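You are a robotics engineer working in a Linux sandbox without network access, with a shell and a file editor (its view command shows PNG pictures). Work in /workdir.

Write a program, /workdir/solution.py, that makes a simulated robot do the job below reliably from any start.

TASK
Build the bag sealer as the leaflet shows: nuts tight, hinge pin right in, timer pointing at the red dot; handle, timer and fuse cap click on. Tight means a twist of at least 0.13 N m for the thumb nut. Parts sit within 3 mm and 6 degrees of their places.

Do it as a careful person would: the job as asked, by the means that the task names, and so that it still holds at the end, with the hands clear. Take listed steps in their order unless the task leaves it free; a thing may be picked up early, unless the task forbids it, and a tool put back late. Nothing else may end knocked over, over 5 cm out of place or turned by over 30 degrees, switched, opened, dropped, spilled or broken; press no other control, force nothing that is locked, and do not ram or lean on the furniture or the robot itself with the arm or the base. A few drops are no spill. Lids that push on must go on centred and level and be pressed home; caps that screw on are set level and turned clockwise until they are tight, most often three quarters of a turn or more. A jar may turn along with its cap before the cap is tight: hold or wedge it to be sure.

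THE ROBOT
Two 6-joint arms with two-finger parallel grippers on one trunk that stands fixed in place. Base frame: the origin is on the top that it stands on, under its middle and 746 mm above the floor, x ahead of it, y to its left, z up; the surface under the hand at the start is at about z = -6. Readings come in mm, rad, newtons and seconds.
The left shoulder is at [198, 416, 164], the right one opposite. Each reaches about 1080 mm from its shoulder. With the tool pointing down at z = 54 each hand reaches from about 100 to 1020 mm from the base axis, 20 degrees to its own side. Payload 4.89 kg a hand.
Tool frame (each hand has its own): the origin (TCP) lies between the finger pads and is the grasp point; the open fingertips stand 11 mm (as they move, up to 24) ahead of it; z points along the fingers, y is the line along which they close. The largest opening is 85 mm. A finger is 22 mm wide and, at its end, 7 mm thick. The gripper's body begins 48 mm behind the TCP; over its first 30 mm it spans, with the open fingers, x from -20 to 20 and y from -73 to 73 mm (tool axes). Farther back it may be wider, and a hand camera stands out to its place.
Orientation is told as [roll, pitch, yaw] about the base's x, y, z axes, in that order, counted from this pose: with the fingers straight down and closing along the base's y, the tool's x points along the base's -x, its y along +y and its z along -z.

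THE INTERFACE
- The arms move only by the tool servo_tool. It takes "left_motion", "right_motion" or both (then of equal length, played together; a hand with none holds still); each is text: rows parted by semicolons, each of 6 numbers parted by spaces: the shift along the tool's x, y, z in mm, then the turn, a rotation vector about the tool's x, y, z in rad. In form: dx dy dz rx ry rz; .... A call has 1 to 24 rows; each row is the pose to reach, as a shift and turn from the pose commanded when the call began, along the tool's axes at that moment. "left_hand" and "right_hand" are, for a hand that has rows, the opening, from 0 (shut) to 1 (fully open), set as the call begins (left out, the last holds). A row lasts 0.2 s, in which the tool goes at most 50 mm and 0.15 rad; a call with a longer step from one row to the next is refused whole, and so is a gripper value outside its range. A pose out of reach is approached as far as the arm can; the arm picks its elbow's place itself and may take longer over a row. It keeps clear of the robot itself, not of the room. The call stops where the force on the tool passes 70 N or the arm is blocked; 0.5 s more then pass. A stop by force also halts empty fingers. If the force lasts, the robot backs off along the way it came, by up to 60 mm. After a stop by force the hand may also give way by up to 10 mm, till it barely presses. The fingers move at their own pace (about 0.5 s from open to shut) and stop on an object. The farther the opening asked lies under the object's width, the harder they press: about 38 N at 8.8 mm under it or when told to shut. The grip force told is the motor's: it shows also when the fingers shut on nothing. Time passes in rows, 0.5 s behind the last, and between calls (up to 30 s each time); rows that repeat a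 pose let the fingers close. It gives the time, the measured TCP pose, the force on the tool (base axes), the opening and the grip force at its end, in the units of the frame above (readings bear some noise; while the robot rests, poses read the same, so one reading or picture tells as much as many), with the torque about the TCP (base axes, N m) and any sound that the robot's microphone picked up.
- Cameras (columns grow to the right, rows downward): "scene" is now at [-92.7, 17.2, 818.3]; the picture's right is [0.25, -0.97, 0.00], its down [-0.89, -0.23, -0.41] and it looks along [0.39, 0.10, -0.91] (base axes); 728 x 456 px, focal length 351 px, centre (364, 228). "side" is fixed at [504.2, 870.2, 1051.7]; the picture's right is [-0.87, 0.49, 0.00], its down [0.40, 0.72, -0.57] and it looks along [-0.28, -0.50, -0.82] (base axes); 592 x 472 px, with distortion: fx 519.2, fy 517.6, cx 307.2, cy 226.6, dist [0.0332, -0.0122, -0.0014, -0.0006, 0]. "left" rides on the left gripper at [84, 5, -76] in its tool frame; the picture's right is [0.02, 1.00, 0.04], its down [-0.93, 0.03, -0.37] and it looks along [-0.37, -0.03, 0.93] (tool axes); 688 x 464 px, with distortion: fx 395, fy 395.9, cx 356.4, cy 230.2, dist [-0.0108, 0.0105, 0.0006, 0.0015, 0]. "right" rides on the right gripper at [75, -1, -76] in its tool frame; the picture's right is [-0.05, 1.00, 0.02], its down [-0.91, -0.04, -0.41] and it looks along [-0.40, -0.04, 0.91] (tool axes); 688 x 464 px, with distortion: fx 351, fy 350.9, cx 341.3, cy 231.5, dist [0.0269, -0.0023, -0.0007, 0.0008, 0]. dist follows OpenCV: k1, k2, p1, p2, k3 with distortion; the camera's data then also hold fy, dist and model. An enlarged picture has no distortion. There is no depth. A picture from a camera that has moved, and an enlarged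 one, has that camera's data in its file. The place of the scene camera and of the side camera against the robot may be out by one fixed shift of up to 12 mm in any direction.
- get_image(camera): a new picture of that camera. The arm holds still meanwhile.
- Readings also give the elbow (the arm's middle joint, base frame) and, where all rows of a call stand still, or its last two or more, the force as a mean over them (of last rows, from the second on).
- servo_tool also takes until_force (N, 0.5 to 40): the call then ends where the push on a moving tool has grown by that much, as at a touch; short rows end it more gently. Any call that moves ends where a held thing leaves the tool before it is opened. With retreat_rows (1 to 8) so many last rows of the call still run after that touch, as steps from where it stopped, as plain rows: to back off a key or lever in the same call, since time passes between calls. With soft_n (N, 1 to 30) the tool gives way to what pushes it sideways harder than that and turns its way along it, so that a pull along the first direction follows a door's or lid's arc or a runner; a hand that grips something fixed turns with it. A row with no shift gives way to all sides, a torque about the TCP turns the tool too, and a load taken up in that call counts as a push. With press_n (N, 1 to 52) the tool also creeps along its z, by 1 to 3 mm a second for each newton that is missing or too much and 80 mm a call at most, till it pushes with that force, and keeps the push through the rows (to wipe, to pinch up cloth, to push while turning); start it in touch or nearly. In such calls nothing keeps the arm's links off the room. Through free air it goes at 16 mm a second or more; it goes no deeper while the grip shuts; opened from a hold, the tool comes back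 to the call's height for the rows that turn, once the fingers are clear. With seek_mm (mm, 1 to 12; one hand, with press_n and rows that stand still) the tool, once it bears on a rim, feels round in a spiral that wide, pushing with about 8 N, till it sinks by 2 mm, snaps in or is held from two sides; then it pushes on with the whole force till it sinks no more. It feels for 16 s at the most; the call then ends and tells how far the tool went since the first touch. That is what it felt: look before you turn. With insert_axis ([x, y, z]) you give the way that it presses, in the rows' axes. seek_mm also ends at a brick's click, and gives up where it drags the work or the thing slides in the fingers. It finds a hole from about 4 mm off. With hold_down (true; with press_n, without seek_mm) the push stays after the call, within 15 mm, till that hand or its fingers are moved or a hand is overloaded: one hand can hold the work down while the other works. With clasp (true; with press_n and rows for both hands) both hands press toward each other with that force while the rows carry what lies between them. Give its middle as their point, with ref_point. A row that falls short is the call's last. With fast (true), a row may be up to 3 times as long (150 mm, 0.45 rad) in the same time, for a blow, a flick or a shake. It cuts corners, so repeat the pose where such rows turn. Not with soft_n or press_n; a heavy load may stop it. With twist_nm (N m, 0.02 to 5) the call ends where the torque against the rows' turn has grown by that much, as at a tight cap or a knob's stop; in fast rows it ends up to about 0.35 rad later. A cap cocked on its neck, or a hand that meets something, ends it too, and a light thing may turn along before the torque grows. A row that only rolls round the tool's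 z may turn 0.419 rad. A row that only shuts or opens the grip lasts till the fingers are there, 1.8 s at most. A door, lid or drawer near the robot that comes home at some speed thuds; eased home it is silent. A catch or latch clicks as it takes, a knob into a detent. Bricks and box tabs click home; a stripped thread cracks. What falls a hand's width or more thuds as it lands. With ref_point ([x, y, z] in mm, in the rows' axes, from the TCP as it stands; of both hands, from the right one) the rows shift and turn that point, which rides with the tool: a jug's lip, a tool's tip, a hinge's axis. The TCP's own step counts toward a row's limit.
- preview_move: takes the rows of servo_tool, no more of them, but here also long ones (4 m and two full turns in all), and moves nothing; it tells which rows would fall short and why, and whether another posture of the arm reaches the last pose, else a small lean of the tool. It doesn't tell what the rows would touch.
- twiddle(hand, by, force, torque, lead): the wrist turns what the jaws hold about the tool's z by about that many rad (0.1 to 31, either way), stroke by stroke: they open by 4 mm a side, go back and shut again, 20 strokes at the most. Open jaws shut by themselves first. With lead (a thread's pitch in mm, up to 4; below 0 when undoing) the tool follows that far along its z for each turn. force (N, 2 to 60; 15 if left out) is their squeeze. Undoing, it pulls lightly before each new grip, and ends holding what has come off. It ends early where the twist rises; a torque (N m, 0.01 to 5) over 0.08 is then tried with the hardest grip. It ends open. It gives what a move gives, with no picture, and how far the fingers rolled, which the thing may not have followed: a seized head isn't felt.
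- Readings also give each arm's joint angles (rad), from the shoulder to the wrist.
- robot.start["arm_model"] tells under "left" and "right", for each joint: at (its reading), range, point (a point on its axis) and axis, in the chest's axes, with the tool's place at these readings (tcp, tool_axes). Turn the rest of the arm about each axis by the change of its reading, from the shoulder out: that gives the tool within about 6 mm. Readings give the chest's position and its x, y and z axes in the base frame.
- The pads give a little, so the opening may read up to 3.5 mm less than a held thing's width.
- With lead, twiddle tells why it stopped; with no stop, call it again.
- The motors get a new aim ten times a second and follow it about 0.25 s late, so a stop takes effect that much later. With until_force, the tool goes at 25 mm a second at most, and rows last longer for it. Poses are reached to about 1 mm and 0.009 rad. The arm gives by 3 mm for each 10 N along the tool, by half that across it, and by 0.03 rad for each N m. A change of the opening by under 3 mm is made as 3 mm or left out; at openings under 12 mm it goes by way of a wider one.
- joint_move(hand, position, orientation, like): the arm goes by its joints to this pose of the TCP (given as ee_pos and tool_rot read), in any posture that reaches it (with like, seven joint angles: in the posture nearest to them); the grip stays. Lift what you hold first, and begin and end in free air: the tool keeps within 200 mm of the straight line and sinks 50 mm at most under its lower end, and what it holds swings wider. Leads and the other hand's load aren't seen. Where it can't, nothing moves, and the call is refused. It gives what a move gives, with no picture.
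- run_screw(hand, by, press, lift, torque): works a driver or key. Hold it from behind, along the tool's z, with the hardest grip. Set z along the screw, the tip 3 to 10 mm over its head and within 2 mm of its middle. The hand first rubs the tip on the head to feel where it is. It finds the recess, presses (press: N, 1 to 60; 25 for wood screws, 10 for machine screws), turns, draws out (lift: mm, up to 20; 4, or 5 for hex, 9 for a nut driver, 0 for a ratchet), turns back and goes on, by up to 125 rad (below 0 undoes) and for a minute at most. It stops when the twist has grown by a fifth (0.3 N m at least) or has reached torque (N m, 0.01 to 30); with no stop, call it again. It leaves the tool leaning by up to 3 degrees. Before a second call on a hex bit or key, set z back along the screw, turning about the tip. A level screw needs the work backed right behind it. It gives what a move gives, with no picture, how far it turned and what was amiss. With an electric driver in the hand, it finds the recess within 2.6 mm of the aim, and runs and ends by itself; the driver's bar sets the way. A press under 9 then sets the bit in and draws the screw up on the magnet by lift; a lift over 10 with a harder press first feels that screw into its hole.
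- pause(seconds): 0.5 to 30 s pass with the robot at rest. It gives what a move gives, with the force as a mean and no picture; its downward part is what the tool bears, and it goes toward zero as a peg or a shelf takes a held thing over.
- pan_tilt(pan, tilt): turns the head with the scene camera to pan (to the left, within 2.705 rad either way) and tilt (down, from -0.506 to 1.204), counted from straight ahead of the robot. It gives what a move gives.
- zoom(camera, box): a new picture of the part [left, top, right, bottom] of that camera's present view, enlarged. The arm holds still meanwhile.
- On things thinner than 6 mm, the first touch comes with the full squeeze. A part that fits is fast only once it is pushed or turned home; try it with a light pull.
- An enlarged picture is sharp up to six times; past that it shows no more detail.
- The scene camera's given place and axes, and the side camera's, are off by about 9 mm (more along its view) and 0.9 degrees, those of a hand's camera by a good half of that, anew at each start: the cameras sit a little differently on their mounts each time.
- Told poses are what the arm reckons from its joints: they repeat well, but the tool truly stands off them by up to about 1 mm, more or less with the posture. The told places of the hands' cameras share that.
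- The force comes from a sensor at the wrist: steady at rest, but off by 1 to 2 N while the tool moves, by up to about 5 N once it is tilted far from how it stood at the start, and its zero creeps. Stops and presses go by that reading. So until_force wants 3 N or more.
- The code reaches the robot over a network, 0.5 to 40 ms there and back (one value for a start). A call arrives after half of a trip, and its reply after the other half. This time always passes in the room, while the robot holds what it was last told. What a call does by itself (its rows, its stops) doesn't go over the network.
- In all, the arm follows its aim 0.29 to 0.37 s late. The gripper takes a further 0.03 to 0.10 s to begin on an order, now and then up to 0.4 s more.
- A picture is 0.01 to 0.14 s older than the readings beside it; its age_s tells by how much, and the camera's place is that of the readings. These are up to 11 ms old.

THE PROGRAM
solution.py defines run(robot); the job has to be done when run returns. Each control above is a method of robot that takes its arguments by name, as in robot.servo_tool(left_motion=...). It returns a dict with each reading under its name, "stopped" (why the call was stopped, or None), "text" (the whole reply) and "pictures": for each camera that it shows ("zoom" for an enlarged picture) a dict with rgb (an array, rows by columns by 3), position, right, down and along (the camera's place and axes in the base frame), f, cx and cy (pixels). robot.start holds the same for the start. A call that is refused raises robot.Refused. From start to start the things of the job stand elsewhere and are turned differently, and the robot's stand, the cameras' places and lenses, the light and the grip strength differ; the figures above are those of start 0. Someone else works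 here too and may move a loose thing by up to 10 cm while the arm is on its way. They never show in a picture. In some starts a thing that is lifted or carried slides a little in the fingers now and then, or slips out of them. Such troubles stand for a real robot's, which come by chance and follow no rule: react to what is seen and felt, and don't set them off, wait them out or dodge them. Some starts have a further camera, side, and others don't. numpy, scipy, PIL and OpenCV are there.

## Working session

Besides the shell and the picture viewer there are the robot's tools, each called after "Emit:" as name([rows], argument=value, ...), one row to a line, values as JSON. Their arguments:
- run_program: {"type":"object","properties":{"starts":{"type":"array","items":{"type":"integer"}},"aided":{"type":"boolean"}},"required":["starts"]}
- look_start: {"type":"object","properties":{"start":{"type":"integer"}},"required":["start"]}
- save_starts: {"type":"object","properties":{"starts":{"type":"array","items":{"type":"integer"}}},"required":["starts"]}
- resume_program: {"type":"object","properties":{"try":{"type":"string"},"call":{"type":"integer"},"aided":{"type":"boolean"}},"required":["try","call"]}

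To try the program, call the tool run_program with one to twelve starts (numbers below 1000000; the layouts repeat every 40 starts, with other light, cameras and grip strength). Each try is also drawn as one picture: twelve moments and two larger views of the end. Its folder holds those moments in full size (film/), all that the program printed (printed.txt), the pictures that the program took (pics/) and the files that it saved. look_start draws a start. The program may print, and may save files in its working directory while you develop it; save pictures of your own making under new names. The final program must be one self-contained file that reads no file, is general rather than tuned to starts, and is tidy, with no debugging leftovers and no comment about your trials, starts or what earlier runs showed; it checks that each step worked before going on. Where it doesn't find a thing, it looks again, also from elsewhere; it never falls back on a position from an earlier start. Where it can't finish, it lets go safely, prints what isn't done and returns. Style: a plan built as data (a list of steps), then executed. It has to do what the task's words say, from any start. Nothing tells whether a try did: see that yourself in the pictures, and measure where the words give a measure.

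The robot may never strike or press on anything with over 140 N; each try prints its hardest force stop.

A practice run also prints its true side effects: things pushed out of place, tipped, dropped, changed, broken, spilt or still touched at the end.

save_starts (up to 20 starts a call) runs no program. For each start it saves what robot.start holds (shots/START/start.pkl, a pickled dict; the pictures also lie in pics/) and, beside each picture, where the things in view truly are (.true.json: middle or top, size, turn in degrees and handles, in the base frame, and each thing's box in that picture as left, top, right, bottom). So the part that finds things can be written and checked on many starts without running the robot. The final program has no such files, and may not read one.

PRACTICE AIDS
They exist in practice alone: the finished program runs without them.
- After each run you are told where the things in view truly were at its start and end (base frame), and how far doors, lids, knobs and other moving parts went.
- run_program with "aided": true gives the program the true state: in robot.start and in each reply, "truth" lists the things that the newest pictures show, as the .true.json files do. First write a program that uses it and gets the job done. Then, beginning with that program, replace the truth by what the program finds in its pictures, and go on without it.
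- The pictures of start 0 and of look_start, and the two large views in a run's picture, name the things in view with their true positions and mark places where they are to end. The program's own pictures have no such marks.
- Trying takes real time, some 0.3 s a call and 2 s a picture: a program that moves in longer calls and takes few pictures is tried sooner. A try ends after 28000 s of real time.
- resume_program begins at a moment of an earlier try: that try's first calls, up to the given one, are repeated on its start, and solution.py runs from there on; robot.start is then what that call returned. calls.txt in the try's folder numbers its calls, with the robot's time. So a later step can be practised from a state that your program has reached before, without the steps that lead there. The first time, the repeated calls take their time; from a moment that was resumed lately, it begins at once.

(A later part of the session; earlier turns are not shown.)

```bash
cd /workdir; sed -n 2290,2523p solution.py
```

```text
def press(bench, part, point, force, done=lambda height: False):
    """Press straight down on the point with shut fingers; tells how high over it they bear."""
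    rig, yaws = bench.rig, yaw_of(bench.body) + np.arange(12) * PI / 6
    pose = reach(bench, part, [tool_pose(point + tip_depth(0) * EZ, yaw) for yaw in yaws], 0)

    def height():
        return rig.pose(part.hand)[2, 3] - pose[2, 3]

    rig.land(part.hand, raised(pose, 25), point, (0.4, 0.4, 2, 0.01, 0.01, 0.1))
    rig.push(part.hand, -28 * EZ, 6, 3.0)
    rig.bear(part.hand, -EZ, force, lambda: height() < -3 or done(height()))
    borne = height()
    rig.move(part.hand, raised(pose, 32), stride=16)
    return borne


def require(bench, part, holds, complaint):
    """A part that does not sit as it should counts as loose again, to be taken off and set anew."""
    if not holds:
        bench.put(part, bench.pose(part), "table")
        raise Trouble(complaint)


def bed(bench, part, step):
    """See that a long part lies flat in its place; where there is doubt, press its ends down and feel their height."""
    aside, high, _ = inspect(bench, part, step)
    if aside > 2 or high > 1.3 or part.kind.shape.limp:
        require(bench, part, aside < 6, f"it lies {aside:.0f} mm beside its place")
        ends = apply(bench.seat(step), bench.scale * np.array(step.top) * [(1, 1, 1), (-1, 1, 1)])
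        high = max(press(bench, part, end, 10) for end in ends)
        require(bench, part, high < 1.6, f"an end stands {high:.1f} mm high")
        aside, high, _ = inspect(bench, part, step)
        flat = high < 3 or not part.kind.shape.limp
        require(bench, part, aside < 3 and flat, f"it lies {aside:.1f} mm aside and {high:.1f} mm high")


def screw(bench, part, step):
    """Run the nut down its stud till the twist tells that it is tight."""
    rig, width = bench.rig, part.kind.grasps[0].width
    aside, high, _ = inspect(bench, part, step, step.bears + 2)
    require(bench, part, aside < 2.5 and high < step.bears + 3, "it does not sit on its stud")
    place = apply(bench.seat(step), (0, 0, 4.2 + tip_depth(width)))
    poses = [tool_pose(place, yaw) for yaw in np.arange(24) * PI / 12]
    pose = reach(bench, part, poses, opened(width, 10), np.linspace(0, 2.7, 7))
    for _ in range(8):
        rolled = rig.joints(part.hand)[5] - joints_for(part.hand, pose)[5]
        if abs(rolled) > 2.5:
            rig.move(part.hand, pose @ mirrored(part.hand, turn(rolled / 2 * EZ)))
        rig.land(part.hand, pose, place_of(bench.seat(step)), (0.35, 0.35, 0.6, 0.006, 0.006, 0.1))
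        reply = rig.call("twiddle", hand=part.hand, by=10.4, force=20, torque=NUT_TORQUE, lead=0.8)
        rig.aims[part.hand] = rig.pose(part.hand)
        if reply["stopped"] or "\nstopped" in reply["text"]:
            break
    rig.grip(part.hand, opened(width, 12))
    rig.move(part.hand, raised(rig.aims[part.hand], 35), stride=12)
    high = inspect(bench, part, step)[1]
    if "torque asked" not in reply["text"] or high > 2:
        raise Trouble(f"it is not tight, and stands {high:.1f} mm high")


def sink(bench, part, step):
    """Press the fuse down into its holder."""
    aside, high, angles = inspect(bench, part, step, step.bears + 2)
    require(bench, part, aside < 2.5 and norm(angles) < 0.2, "it does not stand in its holder")
    top = apply(bench.seat(step), bench.scale * np.array(step.top))
    for force in (36, 48, 56):
        high = press(bench, part, top, force, lambda height: height < 0.5)
        bench.put(part, raised(bench.seat(step), high))
        if high < 1.5:
            return
    raise Trouble(f"it stands {high:.1f} mm high")


def click(bench, part, step):
    """Press the part on till it clicks."""
    rig = bench.rig
    aside, high, angles = inspect(bench, part, step, step.bears + 2)
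    if rig.clicks <= 0 or high > 1.5:
        require(bench, part, aside < 2.5 and norm(angles[:2]) < 0.2 and abs(angles[2]) < 0.06, "it is not set on straight")
        top = apply(bench.seat(step), bench.scale * np.array(step.top))
        press(bench, part, top, 60, lambda height: rig.clicks > 0 and height < 1.2)
        aside, high, angles = inspect(bench, part, step)
    if rig.clicks <= 0 or high > 2:
        raise Trouble(f"it has not clicked on, and stands {high:.1f} mm high")
    require(bench, part, aside < 2.5 and norm(angles) < 0.09, "it has clicked on askew")


def drive(bench, part, step):
    """Push the pin right in with the side of the shut fingers."""
    rig = bench.rig
    aside, out, _ = inspect(bench, part, step, step.safe)
    require(bench, part, aside < 3, "it does not stick in its hole")
    if out > 0.8:
        seat = bench.seat(step)
        place = apply(seat, bench.scale * np.array(step.top) + (0, 0, 11 + out + 5)) + (tip_depth(0) - 7) * EZ
        yaw = np.arctan2(seat[1, 2], seat[0, 2])
        pose = reach(bench, part, [tool_pose(place, yaw), tool_pose(place, yaw + PI)], 0)
        rig.move(part.hand, pose, stride=12)
        rig.push(part.hand, -(out + 7) * seat[:3, 2], 5, 1.0)
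        rig.follow(part.hand, [pose, raised(pose, 35)])
        out = inspect(bench, part, step)[1]
    if out > 1.5:
        raise Trouble(f"it stands {out:.1f} mm out")


# ---------------------------------------------------------------- the plan

NUT_TORQUE = 0.2        # N m; the task asks for 0.13 at least
MOST_MOVES = 40         # for one step
NOT_FOUND = "it was not found"


@dataclass(eq=False)
class Step:
    name: str
    seat: np.ndarray        # the part's pose on the body, or on the part named by on; it goes in against its z axis
    secure: object          # what makes it fast and checks it, once it is let go
    top: tuple              # where it may be pressed
    entry: float            # at this height over its seat it first meets what takes it
    safe: float             # up to this height it may be let go
    bears: float = 0.0      # at this height it stops unless it is pushed or turned
    margin: float = 4.0     # how far over the entry it is lined up
    push: float = 0.0       # N with which it is pushed on while in the fingers
    slide: float = 0.0      # how far it is slid along the body, up to a stop
    lean: float = MOST_LEAN     # of the tool that sets it in
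    on: str = None


PLAN = [
    Step("insulating bar", shift(-24, 20, 51), bed, (80, 0, 12), entry=7, safe=6.3, margin=7),
    Step("heating strip", shift(-24, 20, 63), bed, (84, 0, 1), entry=7, safe=5.8),
    Step("non-stick cover", shift(-24, 20, 58), bed, (72, 0, 7), entry=17, safe=8, margin=5),
    *[Step("clamp strip", shift(-24, y, 59), bed, (54, 0, 6), entry=16, safe=13) for y in (-5, 45)],
    *[Step("thumb nut", shift(x, y, 65), screw, (0, 0, 12), entry=10, safe=7, bears=5, lean=0.6) for x, y in STUDS],
    Step("ceramic fuse", shift(-127, -44, 58), sink, (0, 0, 32), entry=17, safe=12, bears=15, push=22),
    Step("fuse cap", shift(-127, -44, 70), click, (0, 0, 24), entry=20, safe=10, bears=9, margin=10, push=18),
    Step("timer knob", level((-24, -39, 59), PI), click, (0, 0, 17), entry=11.2, safe=7, bears=1.5, lean=0.6),
    Step("pressure arm", shift(-4.3, 20, 66), bed, (85, 0, 32), entry=36, safe=4, slide=3),
    Step("hinge pin", frame((125, 41.5, 87), EZ, -EY), drive, (0, 0, 52), entry=38, safe=12),
    Step("arm handle", shift(-111.5, 0, 32), click, (0, 0, 32), entry=12, safe=7, bears=1, push=18, on="pressure arm"),
]


def follow_body(bench):
    """See whether the body has been shifted."""
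    pose = find_body(bench, look_down(bench, place_of(bench.body)))
    if norm(offset(bench.body, pose) * (1, 1, 0, 0, 0, 140)) > 3:
        bench.body = pose
        bench.refresh()


def find(bench, step):
    """A loose part of the step's kind. One that has fallen right into its place counts as set in."""
    if bench.missing(step.name):
        follow_body(bench)
        search(bench, [step.name])
    if not bench.loose(step.name):
        corners = apply(bench.seat(step), bench.kinds[step.name].shape.corners)
        examine(bench, step.name, level((*corners.mean(0)[:2], corners[:, 2].min()), yaw_of(bench.body)))
    if not bench.loose(step.name):
        raise Trouble(NOT_FOUND)
    part = min(bench.loose(step.name), key=lambda part: misfit(bench, part, step)[0])
    aside, high, angles = misfit(bench, part, step)
    if aside < 3 and high < step.safe + 1 and norm(angles) < 0.1:
        bench.put(part, bench.pose(part), "body")
    return part


def note_losses(bench):
    for hand in HANDS:
        if bench.held(hand) and not bench.rig.holds(hand):
            bench.forget(bench.held(hand))


def recover(bench, troubles):
    """Note what has been lost from the fingers; when troubles keep coming, begin afresh from waiting postures."""
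    note_losses(bench)
    for hand in HANDS * (troubles > 1):
        with suppress(Trouble):
            bench.rig.withdraw(hand)
        note_losses(bench)


def carry_out(bench, step):
    """Do whatever the state of the step's part calls for next, till it is fast; tells whether that was reached."""
    part, troubles = None, []
    bench.rig.clicks = 0
    for _ in range(MOST_MOVES):
        try:
            stray = next((held for held in map(bench.held, HANDS) if held and held is not part), None)
            if stray:
                set_down(bench, stray)
            elif part not in bench.parts:
                part = find(bench, step)
            elif part.carrier == "table":
                fetch(bench, part, step)
            elif part.carrier in HANDS:
                deliver(bench, part, step)
            else:
                step.secure(bench, part, step)
                return True
        except Trouble as trouble:
            print(f"{step.name}: {trouble}")
            troubles.append(str(trouble))
            recover(bench, len(troubles))
            if troubles.count(troubles[-1]) > 9 or troubles.count(NOT_FOUND) > 2:
                break
    return False


def clear_hands(rig, bench):
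    """Lay down whatever is still held, and take both hands away from the work."""
    for hand in HANDS:
        with suppress(Trouble):
            if bench and bench.held(hand):
                set_down(bench, bench.held(hand))
        with suppress(Trouble):
            rig.withdraw(hand)


def run(robot):
    rig, bench, steps = Rig(robot), None, list(PLAN)
    try:
        bench = set_up(rig)
        search(bench, LOOKS)
        bench.boards.append(rig.clutter)
        while steps and carry_out(bench, steps[0]):
            steps.pop(0)
    except Exception as trouble:        # whatever ends the work, the hands are cleared
        print(f"Stopped: {trouble}")
    clear_hands(rig, bench)
    print("Not done: " + ", ".join(step.name for step in steps) if steps else "The bag sealer is built.")
```

Emit:
run_program(starts=[546,547,548,549,550,551,552,553,554,555,556,557])

```text
start 546: the program ran to its end; ended at 1709 s after 916 calls; force stops 0; side effects: none; picture: runs/030_start546/film.png
truly, at the start (base frame, mm): sealer body middle [279.0, 109.0, 40.0], turned -98.0 degrees; insulating bar middle [219.0, -102.0, 13.0], turned 164.0 degrees; heating strip middle [399.0, 306.0, 9.0], turned 164.0 degrees; non-stick cover middle [220.0, -185.0, 9.0], turned -17.0 degrees; clamp strip middle [419.0, 387.0, 10.0], turned 165.0 degrees; clamp strip middle [410.0, 346.0, 10.0], turned 164.0 degrees; ceramic fuse middle [430.0, 451.0, 15.0], turned 4.0 degrees; pressure arm middle [145.0, -277.0, 20.0], turned 5.0 degrees; hinge pin middle [553.0, 390.0, 6.0], turned -103.0 degrees; thumb nut middle [285.0, 511.0, -4.0], turned 163.0 degrees; thumb nut middle [360.0, 514.0, 5.0], turned 167.0 degrees; thumb nut middle [387.0, 453.0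, 5.0], turned 65.0 degrees; thumb nut middle [404.0, 538.0, -4.0], turned -83.0 degrees; fuse cap middle [312.0, 535.0, 11.0], turned -13.0 degrees; timer knob middle [525.0, 459.0, 8.0], turned -39.0 degrees; arm handle middle [559.0, 289.0, 15.0], turned 157.0 degrees
truly, at the end (base frame, mm): sealer body middle [277.0, 110.0, 40.0], turned -98.0 degrees; insulating bar middle [299.0, 130.0, 45.0], turned 82.0 degrees; heating strip middle [299.0, 131.0, 54.0], turned 82.0 degrees; non-stick cover middle [300.0, 131.0, 50.0], turned -98.0 degrees; clamp strip middle [323.0, 127.0, 51.0], turned 82.0 degrees; clamp strip middle [275.0, 134.0, 51.0], turned 82.0 degrees; ceramic fuse middle [252.0, 238.0, 62.0], turned 27.0 degrees; pressure arm middle [297.0, 111.0, 75.0], turned -98.0 degrees; hinge pin middle [274.0, -11.0, 74.0], turned -98.0 degrees; thumb nut middle [314.0, 60.0, 59.0], turned 6.0 degrees; thumb nut middle [266.0, 67.0, 59.0], turned -8.0 degrees; thumb nut middle [285.0, 201.0, 59.0], turned -107.0 degrees; thumb nut middle [332.0, 194.0, 59.0], turned 56.0 degrees; fuse cap middle [252.0, 238.0, 70.0], turned -111.0 degrees; timer knob middle [243.0, 139.0, 56.0], turned -98.0 degrees; arm handle middle [313.0, 217.0, 101.0], turned -151.0 degrees
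The bag sealer is built.

start 547: the program ran to its end; ended at 1764 s after 948 calls; force stops 0; side effects: none; picture: runs/030_start547/film.png
truly, at the start (base frame, mm): sealer body middle [377.0, -119.0, 44.0], turned 85.0 degrees; insulating bar middle [339.0, -367.0, 18.0], turned -165.0 degrees; heating strip middle [263.0, 117.0, 15.0], turned 17.0 degrees; non-stick cover middle [363.0, -433.0, 14.0], turned 15.0 degrees; clamp strip middle [241.0, 195.0, 15.0], turned 15.0 degrees; clamp strip middle [250.0, 153.0, 15.0], turned 17.0 degrees; ceramic fuse middle [224.0, 223.0, 20.0], turned -101.0 degrees; pressure arm middle [380.0, -515.0, 29.0], turned 15.0 degrees; hinge pin middle [356.0, 257.0, 11.0], turned -77.0 degrees; thumb nut middle [124.0, 223.0, 10.0], turned -16.0 degrees; thumb nut middle [92.0, 257.0, 10.0], turned -36.0 degrees; thumb nut middle [161.0, 217.0, 10.0], turned -53.0 degrees; thumb nut middle [178.0, 297.0, 10.0], turned 17.0 degrees; fuse cap middle [451.0, 124.0, 8.0], turned -167.0 degrees; timer knob middle [232.0, 295.0, 13.0], turned 162.0 degrees; arm handle middle [378.0, 303.0, 20.0], turned 173.0 degrees
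truly, at the end (base frame, mm): sealer body middle [375.0, -118.0, 44.0], turned 85.0 degrees; insulating bar middle [355.0, -139.0, 49.0], turned -95.0 degrees; heating strip middle [354.0, -139.0, 57.0], turned -95.0 degrees; non-stick cover middle [354.0, -139.0, 54.0], turned 85.0 degrees; clamp strip middle [331.0, -137.0, 55.0], turned -95.0 degrees; clamp strip middle [378.0, -142.0, 55.0], turned -95.0 degrees; ceramic fuse middle [406.0, -241.0, 66.0], turned -89.0 degrees; pressure arm middle [357.0, -121.0, 78.0], turned 85.0 degrees; hinge pin middle [372.0, -2.0, 77.0], turned 85.0 degrees; thumb nut middle [337.0, -72.0, 63.0], turned -167.0 degrees; thumb nut middle [326.0, -202.0, 63.0], turned -49.0 degrees; thumb nut middle [372.0, -206.0, 63.0], turned -174.0 degrees; thumb nut middle [384.0, -77.0, 63.0], turned -162.0 degrees; fuse cap middle [405.0, -240.0, 73.0], turned -170.0 degrees; timer knob middle [409.0, -144.0, 60.0], turned 85.0 degrees; arm handle middle [348.0, -224.0, 103.0], turned 111.0 degrees
The bag sealer is built.

start 548: the program ran to its end; ended at 1814 s after 980 calls; force stops 0; side effects: none; picture: runs/030_start548/film.png
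truly, at the start (base frame, mm): sealer body middle [286.0, 105.0, 40.0], turned 66.0 degrees; insulating bar middle [231.0, -94.0, 13.0], turned 162.0 degrees; heating strip middle [378.0, 330.0, 10.0], turned 167.0 degrees; non-stick cover middle [215.0, -159.0, 10.0], turned -14.0 degrees; clamp strip middle [399.0, 407.0, 11.0], turned 166.0 degrees; clamp strip middle [390.0, 367.0, 11.0], turned 169.0 degrees; ceramic fuse middle [390.0, 444.0, 15.0], turned 5.0 degrees; pressure arm middle [191.0, -239.0, 25.0], turned -14.0 degrees; hinge pin middle [527.0, 412.0, 7.0], turned -103.0 degrees; thumb nut middle [312.0, 490.0, 6.0], turned 44.0 degrees; thumb nut middle [261.0, 512.0, -3.0], turned 55.0 degrees; thumb nut middle [341.0, 477.0, 6.0], turned 122.0 degrees; thumb nut middle [357.0, 537.0, 6.0], turned -170.0 degrees; fuse cap middle [221.0, 394.0, 1.0], turned -107.0 degrees; timer knob middle [310.0, 308.0, 0.0], turned 82.0 degrees; arm handle middle [511.0, 323.0, 15.0], turned 106.0 degrees
truly, at the end (base frame, mm): sealer body middle [284.0, 106.0, 40.0], turned 65.0 degrees; insulating bar middle [257.0, 92.0, 45.0], turned 65.0 degrees; heating strip middle [257.0, 93.0, 53.0], turned 66.0 degrees; non-stick cover middle [257.0, 92.0, 50.0], turned -114.0 degrees; clamp strip middle [235.0, 102.0, 50.0], turned 65.0 degrees; clamp strip middle [277.0, 82.0, 50.0], turned 65.0 degrees; ceramic fuse middle [272.0, -20.0, 61.0], turned -3.0 degrees; pressure arm middle [264.0, 109.0, 74.0], turned 66.0 degrees; hinge pin middle [320.0, 216.0, 73.0], turned 66.0 degrees; thumb nut middle [263.0, 162.0, 59.0], turned 167.0 degrees; thumb nut middle [305.0, 142.0, 59.0], turned -169.0 degrees; thumb nut middle [251.0, 23.0, 59.0], turned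 -102.0 degrees; thumb nut middle [208.0, 43.0, 59.0], turned -108.0 degrees; fuse cap middle [271.0, -20.0, 68.0], turned 35.0 degrees; timer knob middle [307.0, 69.0, 55.0], turned 65.0 degrees; arm handle middle [222.0, 15.0, 98.0], turned 65.0 degrees
pressure arm: the left arm fell short of its way
The bag sealer is built.

start 549: the program ran to its end; ended at 2036 s after 1014 calls; force stops 0; side effects: none; picture: runs/030_start549/film.png
truly, at the start (base frame, mm): sealer body middle [246.0, -71.0, 49.0], turned -140.0 degrees; insulating bar middle [346.0, -309.0, 22.0], turned -163.0 degrees; heating strip middle [290.0, 132.0, 19.0], turned 18.0 degrees; non-stick cover middle [360.0, -383.0, 18.0], turned 25.0 degrees; clamp strip middle [275.0, 217.0, 19.0], turned 10.0 degrees; clamp strip middle [280.0, 173.0, 19.0], turned -163.0 degrees; pressure arm middle [444.0, -473.0, 29.0], turned -3.0 degrees; hinge pin middle [394.0, 274.0, 15.0], turned -79.0 degrees; thumb nut middle [161.0, 192.0, 14.0], turned 5.0 degrees; thumb nut middle [90.0, 288.0, 6.0], turned -36.0 degrees; thumb nut middle [189.0, 257.0, 14.0], turned 75.0 degrees; thumb nut middle [199.0, 304.0, 14.0], turned -82.0 degrees; fuse cap middle [409.0, 198.0, 20.0], turned -15.0 degrees; timer knob middle [279.0, 384.0, 9.0], turned 90.0 degrees; arm handle middle [406.0, 317.0, 24.0], turned -123.0 degrees; leaflet middle [607.0, -33.0, 133.0], turned -79.0 degrees
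truly, at the end (base frame, mm): sealer body middle [245.0, -71.0, 49.0], turned -139.0 degrees; insulating bar middle [276.0, -70.0, 54.0], turned -139.0 degrees; heating strip middle [276.0, -70.0, 62.0], turned 41.0 degrees; non-stick cover middle [276.0, -71.0, 59.0], turned 41.0 degrees; clamp strip middle [292.0, -88.0, 60.0], turned -140.0 degrees; clamp strip middle [260.0, -52.0, 60.0], turned 40.0 degrees; pressure arm middle [262.0, -83.0, 84.0], turned -140.0 degrees; hinge pin middle [165.0, -158.0, 83.0], turned -140.0 degrees; thumb nut middle [311.0, -8.0, 68.0], turned -12.0 degrees; thumb nut middle [342.0, -45.0, 68.0], turned -103.0 degrees; thumb nut middle [241.0, -132.0, 68.0], turned 100.0 degrees; thumb nut middle [210.0, -96.0, 68.0], turned -154.0 degrees; fuse cap middle [311.0, 40.0, 78.0], turned 4.0 degrees; timer knob middle [239.0, -27.0, 65.0], turned -139.0 degrees; arm handle middle [342.0, -15.0, 109.0], turned -78.0 degrees; arm board middle [364.0, -391.0, 15.0], turned -65.0 degrees
thumb nut: it has slipped out of the fingers
thumb nut: the right arm fell short of its way
timer knob: it has slipped out of the fingers
The bag sealer is built.

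start 550: the program ran to its end; ended at 1845 s after 910 calls; force stops 0; side effects: none; picture: runs/030_start550/film.png
truly, at the start (base frame, mm): sealer body middle [310.0, 104.0, 48.0], turned 156.0 degrees; insulating bar middle [248.0, -84.0, 21.0], turned 168.0 degrees; heating strip middle [353.0, 296.0, 18.0], turned -3.0 degrees; non-stick cover middle [232.0, -158.0, 18.0], turned -12.0 degrees; clamp strip middle [377.0, 378.0, 19.0], turned -13.0 degrees; clamp strip middle [363.0, 336.0, 19.0], turned -9.0 degrees; ceramic fuse middle [387.0, 414.0, 23.0], turned 66.0 degrees; pressure arm middle [148.0, -239.0, 29.0], turned 1.0 degrees; hinge pin middle [504.0, 374.0, 15.0], turned -107.0 degrees; thumb nut middle [196.0, 408.0, 5.0], turned -146.0 degrees; thumb nut middle [299.0, 520.0, 14.0], turned 159.0 degrees; thumb nut middle [318.0, 445.0, 14.0], turned -66.0 degrees; thumb nut middle [362.0, 494.0, 14.0], turned -158.0 degrees; fuse cap middle [296.0, 466.0, 20.0], turned 127.0 degrees; timer knob middle [443.0, 415.0, 17.0], turned 23.0 degrees; arm handle middle [428.0, 548.0, 15.0], turned 41.0 degrees
truly, at the end (base frame, mm): sealer body middle [309.0, 103.0, 48.0], turned 157.0 degrees; insulating bar middle [323.0, 77.0, 54.0], turned 157.0 degrees; heating strip middle [323.0, 77.0, 62.0], turned -23.0 degrees; non-stick cover middle [323.0, 76.0, 58.0], turned -23.0 degrees; clamp strip middle [314.0, 54.0, 59.0], turned -23.0 degrees; clamp strip middle [332.0, 98.0, 59.0], turned -23.0 degrees; ceramic fuse middle [437.0, 93.0, 70.0], turned 22.0 degrees; pressure arm middle [306.0, 84.0, 83.0], turned 157.0 degrees; hinge pin middle [197.0, 137.0, 82.0], turned 156.0 degrees; thumb nut middle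 [253.0, 81.0, 67.0], turned -68.0 degrees; thumb nut middle [375.0, 29.0, 67.0], turned -102.0 degrees; thumb nut middle [393.0, 72.0, 67.0], turned -171.0 degrees; thumb nut middle [272.0, 125.0, 67.0], turned -73.0 degrees; fuse cap middle [437.0, 94.0, 77.0], turned 103.0 degrees; timer knob middle [345.0, 128.0, 64.0], turned 157.0 degrees; arm handle middle [402.0, 42.0, 108.0], turned -42.0 degrees
hinge pin: it has slipped out of the fingers
The bag sealer is built.

start 551: the program ran to its end; ended at 1760 s after 930 calls; force stops 0; side effects: none; picture: runs/030_start551/film.png
truly, at the start (base frame, mm): sealer body middle [264.0, -165.0, 44.0], turned 108.0 degrees; insulating bar middle [310.0, -400.0, 17.0], turned 28.0 degrees; heating strip middle [304.0, 54.0, 14.0], turned -163.0 degrees; non-stick cover middle [347.0, -481.0, 14.0], turned 29.0 degrees; clamp strip middle [288.0, 140.0, 14.0], turned -150.0 degrees; clamp strip middle [299.0, 101.0, 14.0], turned 24.0 degrees; ceramic fuse middle [259.0, 169.0, 19.0], turned 37.0 degrees; pressure arm middle [385.0, -557.0, 28.0], turned 29.0 degrees; hinge pin middle [400.0, 202.0, 10.0], turned -75.0 degrees; thumb nut middle [181.0, 157.0, 9.0], turned -171.0 degrees; thumb nut middle [173.0, 201.0, 9.0], turned 87.0 degrees; thumb nut middle [216.0, 188.0, 9.0], turned -82.0 degrees; thumb nut middle [226.0, 267.0, 1.0], turned 121.0 degrees; fuse cap middle [315.0, 210.0, 15.0], turned -168.0 degrees; timer knob middle [110.0, 244.0, 4.0], turned 119.0 degrees; arm handle middle [428.0, 277.0, 10.0], turned -169.0 degrees
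truly, at the end (base frame, mm): sealer body middle [263.0, -164.0, 44.0], turned 107.0 degrees; insulating bar middle [252.0, -191.0, 49.0], turned 107.0 degrees; heating strip middle [252.0, -192.0, 57.0], turned -73.0 degrees; non-stick cover middle [253.0, -192.0, 54.0], turned 107.0 degrees; clamp strip middle [230.0, -199.0, 54.0], turned -73.0 degrees; clamp strip middle [275.0, -185.0, 54.0], turned 107.0 degrees; ceramic fuse middle [339.0, -267.0, 65.0], turned 56.0 degrees; pressure arm middle [247.0, -174.0, 78.0], turned 107.0 degrees; hinge pin middle [215.0, -57.0, 77.0], turned 107.0 degrees; thumb nut middle [294.0, -248.0, 63.0], turned 22.0 degrees; thumb nut middle [255.0, -122.0, 63.0], turned -4.0 degrees; thumb nut middle [210.0, -136.0, 63.0], turned 156.0 degrees; thumb nut middle [249.0, -262.0, 63.0], turned -115.0 degrees; fuse cap middle [339.0, -267.0, 73.0], turned 166.0 degrees; timer knob middle [305.0, -175.0, 59.0], turned 107.0 degrees; arm handle middle [278.0, -274.0, 103.0], turned 150.0 degrees
The bag sealer is built.

start 552: the program ran to its end; ended at 1988 s after 1017 calls; force stops 0; side effects: none; picture: runs/030_start552/film.png
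truly, at the start (base frame, mm): sealer body middle [266.0, -126.0, 49.0], turned 71.0 degrees; insulating bar middle [376.0, -342.0, 22.0], turned -175.0 degrees; heating strip middle [344.0, 78.0, 18.0], turned -176.0 degrees; non-stick cover middle [413.0, -417.0, 18.0], turned 15.0 degrees; clamp strip middle [340.0, 163.0, 19.0], turned 3.0 degrees; clamp strip middle [340.0, 120.0, 19.0], turned -170.0 degrees; ceramic fuse middle [339.0, 224.0, 24.0], turned -158.0 degrees; pressure arm middle [459.0, -520.0, 29.0], turned 179.0 degrees; hinge pin middle [464.0, 207.0, 15.0], turned -85.0 degrees; thumb nut middle [158.0, 195.0, 5.0], turned 166.0 degrees; thumb nut middle [161.0, 271.0, 5.0], turned 57.0 degrees; thumb nut middle [225.0, 175.0, 14.0], turned 112.0 degrees; thumb nut middle [239.0, 321.0, 5.0], turned 85.0 degrees; fuse cap middle [494.0, 97.0, 20.0], turned 41.0 degrees; timer knob middle [225.0, 254.0, 17.0], turned -174.0 degrees; arm handle middle [455.0, 279.0, 24.0], turned -88.0 degrees
truly, at the end (base frame, mm): sealer body middle [264.0, -125.0, 49.0], turned 71.0 degrees; insulating bar middle [238.0, -142.0, 55.0], turned -109.0 degrees; heating strip middle [238.0, -142.0, 63.0], turned -109.0 degrees; non-stick cover middle [238.0, -142.0, 59.0], turned 71.0 degrees; clamp strip middle [214.0, -135.0, 60.0], turned 71.0 degrees; clamp strip middle [260.0, -149.0, 60.0], turned -109.0 degrees; ceramic fuse middle [264.0, -256.0, 71.0], turned 169.0 degrees; pressure arm middle [244.0, -123.0, 85.0], turned 71.0 degrees; hinge pin middle [288.0, -7.0, 83.0], turned 71.0 degrees; thumb nut middle [236.0, -70.0, 68.0], turned 124.0 degrees; thumb nut middle [282.0, -86.0, 68.0], turned -168.0 degrees; thumb nut middle [238.0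, -214.0, 68.0], turned 2.0 degrees; thumb nut middle [193.0, -198.0, 68.0], turned 16.0 degrees; fuse cap middle [264.0, -256.0, 79.0], turned 72.0 degrees; timer knob middle [291.0, -160.0, 65.0], turned 71.0 degrees; arm handle middle [210.0, -224.0, 110.0], turned -178.0 degrees
thumb nut: the right arm fell short of its way
The bag sealer is built.

start 553: the program ran to its end; ended at 1849 s after 976 calls; force stops 0; side effects: none; picture: runs/030_start553/film.png
truly, at the start (base frame, mm): sealer body middle [365.0, 12.0, 48.0], turned 11.0 degrees; insulating bar middle [329.0, -238.0, 20.0], turned 1.0 degrees; heating strip middle [359.0, 246.0, 16.0], turned 7.0 degrees; non-stick cover middle [315.0, -317.0, 16.0], turned -9.0 degrees; clamp strip middle [340.0, 334.0, 17.0], turned -178.0 degrees; clamp strip middle [354.0, 291.0, 17.0], turned 2.0 degrees; ceramic fuse middle [327.0, 371.0, 22.0], turned -127.0 degrees; pressure arm middle [374.0, -208.0, 19.0], turned 171.0 degrees; hinge pin middle [467.0, 391.0, 13.0], turned -79.0 degrees; thumb nut middle [234.0, 381.0, 12.0], turned 85.0 degrees; thumb nut middle [221.0, 425.0, 12.0], turned 13.0 degrees; thumb nut middle [394.0, 374.0, 12.0], turned 64.0 degrees; thumb nut middle [294.0, 414.0, 12.0], turned -84.0 degrees; fuse cap middle [268.0, 184.0, 9.0], turned -69.0 degrees; timer knob middle [231.0, 280.0, 15.0], turned -176.0 degrees; arm handle middle [424.0, 434.0, 22.0], turned -102.0 degrees
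truly, at the end (base frame, mm): sealer body middle [365.0, 13.0, 48.0], turned 11.0 degrees; insulating bar middle [336.0, 27.0, 54.0], turned 11.0 degrees; heating strip middle [337.0, 28.0, 62.0], turned 11.0 degrees; non-stick cover middle [336.0, 28.0, 59.0], turned 11.0 degrees; clamp strip middle [332.0, 52.0, 59.0], turned -169.0 degrees; clamp strip middle [341.0, 3.0, 59.0], turned 11.0 degrees; ceramic fuse middle [248.0, -54.0, 71.0], turned -178.0 degrees; pressure arm middle [357.0, 30.0, 84.0], turned 11.0 degrees; hinge pin middle [483.0, 51.0, 83.0], turned 11.0 degrees; thumb nut middle [273.0, -10.0, 68.0], turned -4.0 degrees; thumb nut middle [263.0, 39.0, 68.0], turned 178.0 degrees; thumb nut middle [400.0, 65.0, 68.0], turned 167.0 degrees; thumb nut middle [409.0, 16.0, 68.0], turned 51.0 degrees; fuse cap middle [248.0, -54.0, 78.0], turned -74.0 degrees; timer knob middle [347.0, -30.0, 65.0], turned 11.0 degrees; arm handle middle [249.0, 9.0, 110.0], turned -92.0 degrees
thumb nut: the fingers closed to 8.9 mm, not to 17.4
thumb nut: it is no longer where it was seen
The bag sealer is built.

start 554: the program ran to its end; ended at 1991 s after 1021 calls; force stops 0; side effects: none; picture: runs/030_start554/film.png
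truly, at the start (base frame, mm): sealer body middle [327.0, -222.0, 48.0], turned -9.0 degrees; insulating bar middle [292.0, -428.0, 21.0], turned 170.0 degrees; heating strip middle [358.0, 29.0, 17.0], turned 9.0 degrees; non-stick cover middle [311.0, -499.0, 17.0], turned -5.0 degrees; clamp strip middle [353.0, 115.0, 18.0], turned 7.0 degrees; clamp strip middle [353.0, 73.0, 18.0], turned -172.0 degrees; ceramic fuse middle [355.0, 165.0, 22.0], turned 137.0 degrees; pressure arm middle [291.0, -599.0, 30.0], turned -11.0 degrees; hinge pin middle [474.0, 168.0, 14.0], turned -82.0 degrees; thumb nut middle [228.0, 170.0, 13.0], turned 85.0 degrees; thumb nut middle [204.0, 214.0, 13.0], turned -15.0 degrees; thumb nut middle [411.0, 190.0, 13.0], turned 121.0 degrees; thumb nut middle [262.0, 179.0, 13.0], turned 136.0 degrees; fuse cap middle [423.0, 236.0, 19.0], turned -44.0 degrees; timer knob middle [490.0, 89.0, 16.0], turned -93.0 degrees; arm handle middle [497.0, 249.0, 22.0], turned -57.0 degrees
truly, at the end (base frame, mm): sealer body middle [327.0, -221.0, 48.0], turned -9.0 degrees; insulating bar middle [305.0, -199.0, 54.0], turned 171.0 degrees; heating strip middle [306.0, -198.0, 62.0], turned -9.0 degrees; non-stick cover middle [306.0, -198.0, 58.0], turned -9.0 degrees; clamp strip middle [310.0, -174.0, 59.0], turned -9.0 degrees; clamp strip middle [302.0, -223.0, 59.0], turned 171.0 degrees; ceramic fuse middle [197.0, -244.0, 70.0], turned -86.0 degrees; pressure arm middle [326.0, -201.0, 84.0], turned -9.0 degrees; hinge pin middle [448.0, -226.0, 82.0], turned -9.0 degrees; thumb nut middle [235.0, -211.0, 68.0], turned 95.0 degrees; thumb nut middle [242.0, -163.0, 68.0], turned 93.0 degrees; thumb nut middle [377.0, -185.0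, 68.0], turned 34.0 degrees; thumb nut middle [369.0, -233.0, 68.0], turned 173.0 degrees; fuse cap middle [197.0, -244.0, 78.0], turned 19.0 degrees; timer knob middle [297.0, -255.0, 64.0], turned -9.0 degrees; arm handle middle [220.0, -184.0, 109.0], turned -130.0 degrees
clamp strip: the body no longer stands where it stood
thumb nut: it has slipped out of the fingers
The bag sealer is built.

start 555: the program ran to its end; ended at 2737 s after 1315 calls; force stops 0; side effects: none; picture: runs/030_start555/film.png
truly, at the start (base frame, mm): sealer body middle [297.0, -107.0, 42.0], turned -178.0 degrees; insulating bar middle [327.0, -305.0, 15.0], turned -176.0 degrees; heating strip middle [391.0, 89.0, 11.0], turned -6.0 degrees; non-stick cover middle [333.0, -373.0, 11.0], turned 11.0 degrees; clamp strip middle [375.0, 179.0, 12.0], turned -168.0 degrees; clamp strip middle [385.0, 135.0, 12.0], turned -175.0 degrees; ceramic fuse middle [350.0, 235.0, 16.0], turned 63.0 degrees; pressure arm middle [303.0, -546.0, 2.0], turned -165.0 degrees; hinge pin middle [503.0, 226.0, 8.0], turned -82.0 degrees; thumb nut middle [246.0, 228.0, 7.0], turned -27.0 degrees; thumb nut middle [228.0, 274.0, 7.0], turned -7.0 degrees; thumb nut middle [277.0, 268.0, 7.0], turned 59.0 degrees; thumb nut middle [374.0, 331.0, -2.0], turned 73.0 degrees; fuse cap middle [499.0, 121.0, 13.0], turned 148.0 degrees; timer knob middle [398.0, 287.0, 10.0], turned 70.0 degrees; arm handle middle [443.0, 337.0, 8.0], turned 47.0 degrees
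truly, at the end (base frame, mm): sealer body middle [297.0, -107.0, 42.0], turned -178.0 degrees; insulating bar middle [321.0, -125.0, 47.0], turned -178.0 degrees; heating strip middle [321.0, -125.0, 55.0], turned 2.0 degrees; non-stick cover middle [322.0, -125.0, 52.0], turned 2.0 degrees; clamp strip middle [322.0, -149.0, 52.0], turned -178.0 degrees; clamp strip middle [320.0, -102.0, 52.0], turned -178.0 degrees; ceramic fuse middle [418.0, -61.0, 63.0], turned 62.0 degrees; pressure arm middle [309.0, -517.0, 6.0], turned -169.0 degrees; hinge pin middle [503.0, 227.0, 8.0], turned -82.0 degrees; thumb nut middle [387.0, -99.0, 61.0], turned 175.0 degrees; thumb nut middle [253.0, -103.0, 61.0], turned -168.0 degrees; thumb nut middle [255.0, -151.0, 61.0], turned -84.0 degrees; thumb nut middle [389.0, -147.0, 61.0], turned -180.0 degrees; fuse cap middle [418.0, -60.0, 71.0], turned 101.0 degrees; timer knob middle [319.0, -69.0, 58.0], turned -177.0 degrees; arm handle middle [443.0, 337.0, 8.0], turned 47.0 degrees
timer knob: it is no longer where it was seen
pressure arm: it has slipped out of the fingers
pressure arm: the fingers met something beside it
pressure arm: the fingers met something beside it
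pressure arm: it is no longer where it was seen
pressure arm: it was not found
pressure arm: it was not found
pressure arm: it was not found
Not done: pressure arm, hinge pin, arm handle

start 556: the program ran to its end; ended at 776 s after 502 calls; force stops 0; side effects: none; picture: runs/030_start556/film.png
truly, at the start (base frame, mm): sealer body middle [335.0, -19.0, 45.0], turned -167.0 degrees; insulating bar middle [280.0, -201.0, 19.0], turned 168.0 degrees; heating strip middle [369.0, 223.0, 16.0], turned 179.0 degrees; non-stick cover middle [291.0, -267.0, 16.0], turned -10.0 degrees; clamp strip middle [370.0, 303.0, 16.0], turned -4.0 degrees; clamp strip middle [372.0, 258.0, 16.0], turned 174.0 degrees; ceramic fuse middle [364.0, 334.0, 21.0], turned 31.0 degrees; pressure arm middle [288.0, -406.0, 18.0], turned -13.0 degrees; hinge pin middle [500.0, 330.0, 12.0], turned -92.0 degrees; thumb nut middle [210.0, 395.0, 3.0], turned -132.0 degrees; thumb nut middle [297.0, 386.0, 11.0], turned -132.0 degrees; thumb nut middle [327.0, 358.0, 11.0], turned 164.0 degrees; thumb nut middle [362.0, 450.0, 3.0], turned 23.0 degrees; fuse cap middle [435.0, 395.0, 17.0], turned 40.0 degrees; timer knob middle [249.0, 424.0, 14.0], turned -77.0 degrees; arm handle middle [501.0, 199.0, 21.0], turned -53.0 degrees
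truly, at the end (base frame, mm): sealer body middle [335.0, -19.0, 45.0], turned -167.0 degrees; insulating bar middle [362.0, -31.0, 50.0], turned -167.0 degrees; heating strip middle [362.0, -31.0, 58.0], turned -167.0 degrees; non-stick cover middle [362.0, -32.0, 55.0], turned 13.0 degrees; clamp strip middle [367.0, -53.0, 55.0], turned 13.0 degrees; clamp strip middle [356.0, -9.0, 55.0], turned -167.0 degrees; ceramic fuse middle [364.0, 334.0, 21.0], turned 31.0 degrees; pressure arm middle [288.0, -406.0, 18.0], turned -13.0 degrees; hinge pin middle [500.0, 330.0, 12.0], turned -92.0 degrees; thumb nut middle [210.0, 395.0, 3.0], turned -132.0 degrees; thumb nut middle [297.0, 386.0, 11.0], turned -132.0 degrees; thumb nut middle [419.0, 6.0, 64.0], turned 79.0 degrees; thumb nut middle [362.0, 450.0, 3.0], turned 23.0 degrees; fuse cap middle [435.0, 395.0, 17.0], turned 40.0 degrees; timer knob middle [249.0, 424.0, 14.0], turned -77.0 degrees; arm handle middle [501.0, 199.0, 21.0], turned -53.0 degrees
thumb nut: neither hand can get at the thumb nut
thumb nut: neither hand can get at the thumb nut
thumb nut: neither hand can get at the thumb nut
thumb nut: neither hand can get at the thumb nut
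thumb nut: neither hand can get at the thumb nut
thumb nut: neither hand can get at the thumb nut
thumb nut: neither hand can get at the thumb nut
thumb nut: neither hand can get at the thumb nut
thumb nut: neither hand can get at the thumb nut
thumb nut: neither hand can get at the thumb nut
Not done: thumb nut, thumb nut, thumb nut, ceramic fuse, fuse cap, timer knob, pressure arm, hinge pin, arm handle

start 557: the program ran to its end; ended at 2080 s after 1023 calls; force stops 0; side effects: none; picture: runs/030_start557/film.png
truly, at the start (base frame, mm): sealer body middle [240.0, 61.0, 43.0], turned 136.0 degrees; insulating bar middle [189.0, -131.0, 16.0], turned 161.0 degrees; heating strip middle [324.0, 253.0, 12.0], turned 168.0 degrees; non-stick cover middle [190.0, -201.0, 12.0], turned -17.0 degrees; clamp strip middle [332.0, 339.0, 13.0], turned 168.0 degrees; clamp strip middle [326.0, 295.0, 13.0], turned 175.0 degrees; ceramic fuse middle [321.0, 381.0, 18.0], turned -155.0 degrees; pressure arm middle [160.0, -284.0, 27.0], turned -17.0 degrees; hinge pin middle [464.0, 359.0, 9.0], turned -97.0 degrees; thumb nut middle [201.0, 355.0, 8.0], turned 160.0 degrees; thumb nut middle [169.0, 397.0, -1.0], turned 177.0 degrees; thumb nut middle [276.0, 379.0, 8.0], turned 86.0 degrees; thumb nut middle [292.0, 414.0, 8.0], turned 83.0 degrees; fuse cap middle [453.0, 420.0, 14.0], turned -179.0 degrees; timer knob middle [357.0, 482.0, 2.0], turned 89.0 degrees; arm handle middle [465.0, 282.0, 18.0], turned -131.0 degrees
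truly, at the end (base frame, mm): sealer body middle [238.0, 59.0, 43.0], turned 136.0 degrees; insulating bar middle [242.0, 28.0, 49.0], turned 136.0 degrees; heating strip middle [242.0, 28.0, 57.0], turned 136.0 degrees; non-stick cover middle [242.0, 28.0, 54.0], turned -44.0 degrees; clamp strip middle [225.0, 11.0, 54.0], turned 136.0 degrees; clamp strip middle [259.0, 45.0, 54.0], turned 136.0 degrees; ceramic fuse middle [358.0, 3.0, 66.0], turned -177.0 degrees; pressure arm middle [229.0, 41.0, 79.0], turned 136.0 degrees; hinge pin middle [142.0, 132.0, 78.0], turned 136.0 degrees; thumb nut middle [308.0, -2.0, 63.0], turned -30.0 degrees; thumb nut middle [210.0, 93.0, 63.0], turned -21.0 degrees; thumb nut middle [176.0, 58.0, 63.0], turned -9.0 degrees; thumb nut middle [274.0, -37.0, 63.0], turned -72.0 degrees; fuse cap middle [357.0, 3.0, 73.0], turned 25.0 degrees; timer knob middle [282.0, 69.0, 59.0], turned 136.0 degrees; arm handle middle [306.0, -34.0, 104.0], turned -63.0 degrees
thumb nut: the fingers met something beside it
The bag sealer is built.
```

View /workdir/runs/030_start555/film.png

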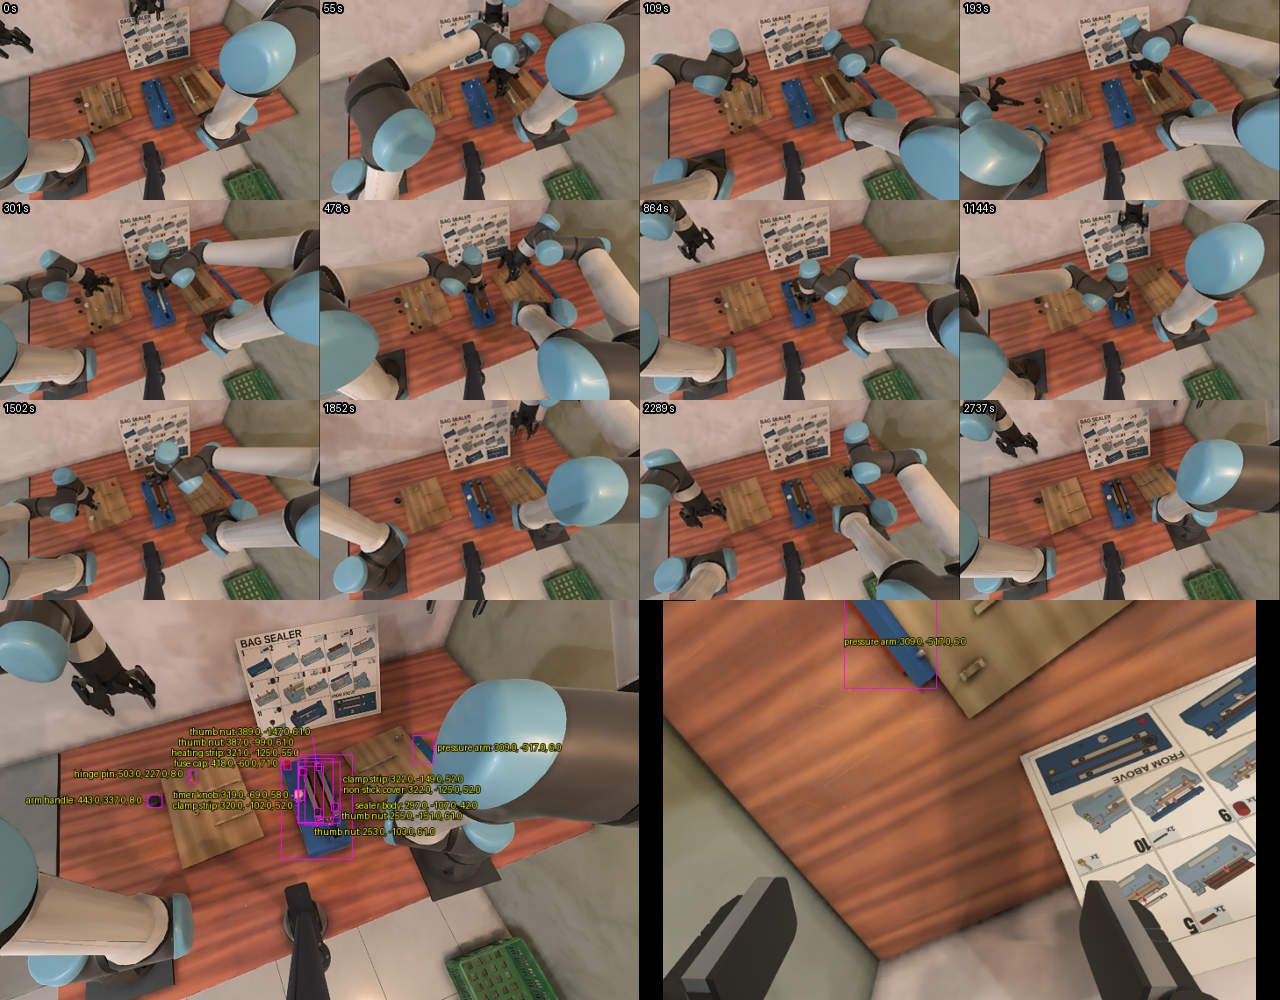

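View /workdir/runs/030_start556/film.png

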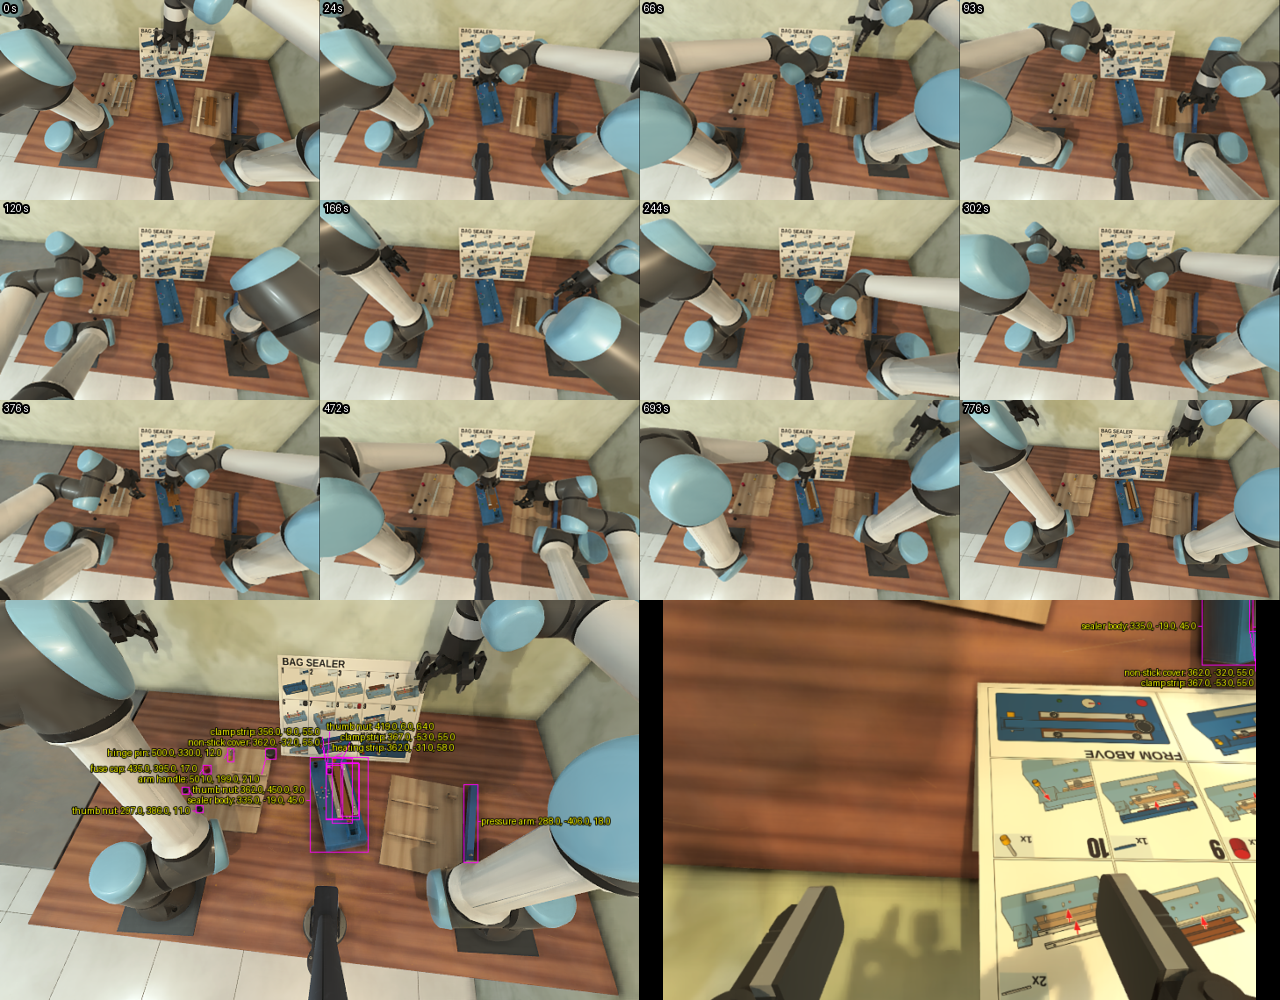

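```bash
cd /workdir; ls src dev; wc -l src/*; cat dev/mk.sh dev/mkfinal.sh; cat dev/x_full.py
```

```text
dev:
cal1.pkl
cal18.pkl
cal6.pkl
cal9.pkl
chk.py
dbg.py
e25.txt
ed.py
env.py
ex13.pkl
fake.py
kin.py
lg.sh
lib0.py
meas.py
mk.sh
mkfinal.sh
mont.py
pm.py
rs.py
st.py
sv.py
t10.py
t11.py
t12.py
t13.py
t14.py
t15.py
t16.py
t2.py
t20.py
t21.py
t22.py
t23.py
t24.py
t25.py
t26.py
t27.py
t28.py
t29.py
t3.py
t30.py
t31.py
t32.py
t33.py
t34.py
t35.py
t36.py
t37.py
t38.py
t39.py
t4.py
t40.py
t41.py
t42.py
t43.py
t44.py
t45.py
t46.py
t47.py
t48.py
t49.py
t5.py
t50.py
t51.py
t52.py
t53.py
t54.py
t55.py
t56.py
t57.py
t58.py
t59.py
t6.py
t60.py
t61.py
t62.py
t63.py
t64.py
t65.py
t66.py
t67.py
t7.py
t8.py
t9.py
truth.py
x_cal.py
x_fine.py
x_full.py
x_gather.py
x_phys.py
x_phys2.py
x_survey.py

src:
a_geometry.py
b_shapes.py
c_views.py
d_parts.py
e_arms.py
f_rig.py
g_bench.py
h_calibrate.py
i_measure.py
i_search.py
j_grasp.py
k_fit.py
l_secure.py
y_plan.py
   134 src/a_geometry.py
   127 src/b_shapes.py
   215 src/c_views.py
    75 src/d_parts.py
   133 src/e_arms.py
   347 src/f_rig.py
   207 src/g_bench.py
   156 src/h_calibrate.py
   110 src/i_measure.py
   298 src/i_search.py
   269 src/j_grasp.py
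   195 src/k_fit.py
   129 src/l_secure.py
   131 src/y_plan.py
  2526 total
#!/bin/bash
# usage: mk.sh tailfile   (dev build)
cd /workdir; (for f in src/[a-y]_*.py; do cat $f; echo; echo; done; cat dev/dbg.py; for f in "$@"; do cat dev/$f; done) > solution.py; python3 -m py_compile solution.py
#!/bin/bash
cd /workdir; python3 - "${1:-solution.py}" <<'PY'
import glob,sys
parts=[''.join(l for l in open(f) if not l.rstrip().endswith('# DEV')).rstrip('\n') for f in sorted(glob.glob('src/[a-y]_*.py'))]
open(sys.argv[1],'w').write('\n\n\n'.join(parts)+'\n')
PY
python3 -m py_compile "${1:-solution.py}"
_G={}; _B=[]
_co=carry_out
def carry_out(bench,step):
    TAG[0]=step.name; log('=======',PLAN.index(step),step.name,'t',bench.rig.now['time_s'],'call',_N[0],'real',round(_time.time()-_T0))
    _snap(bench,PLAN.index(step))
    return _co(bench,step)
def _snap(bench,i):
    r=bench.rig
    _G.setdefault('snaps',{})[i]=dict(call=_N[0],body=bench.body.copy(),height=bench.height,scale=bench.scale,boards=bench.boards,lost=dict(bench.lost),parts=[(p.kind.name,p.local.copy(),p.carrier,p.sag) for p in bench.parts],
        lenses={h:dict(vars(l)) for h,l in r.lenses.items()},mounts=r.mounts,aims=dict(r.aims),table=r.table,leaflet=r.leaflet,now={k:v for k,v in r.now.items() if k not in('pictures','arm_model','truth')})
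    _pickle.dump(dict(meta=_META,**_G),open('meta.pkl','wb'))
_run=run
def run(robot):
    try: _run(robot)
    except Exception:
        import traceback; print(traceback.format_exc()[-900:])
    finally: _dump(truth=robot.start.get('truth'),**_G)
```

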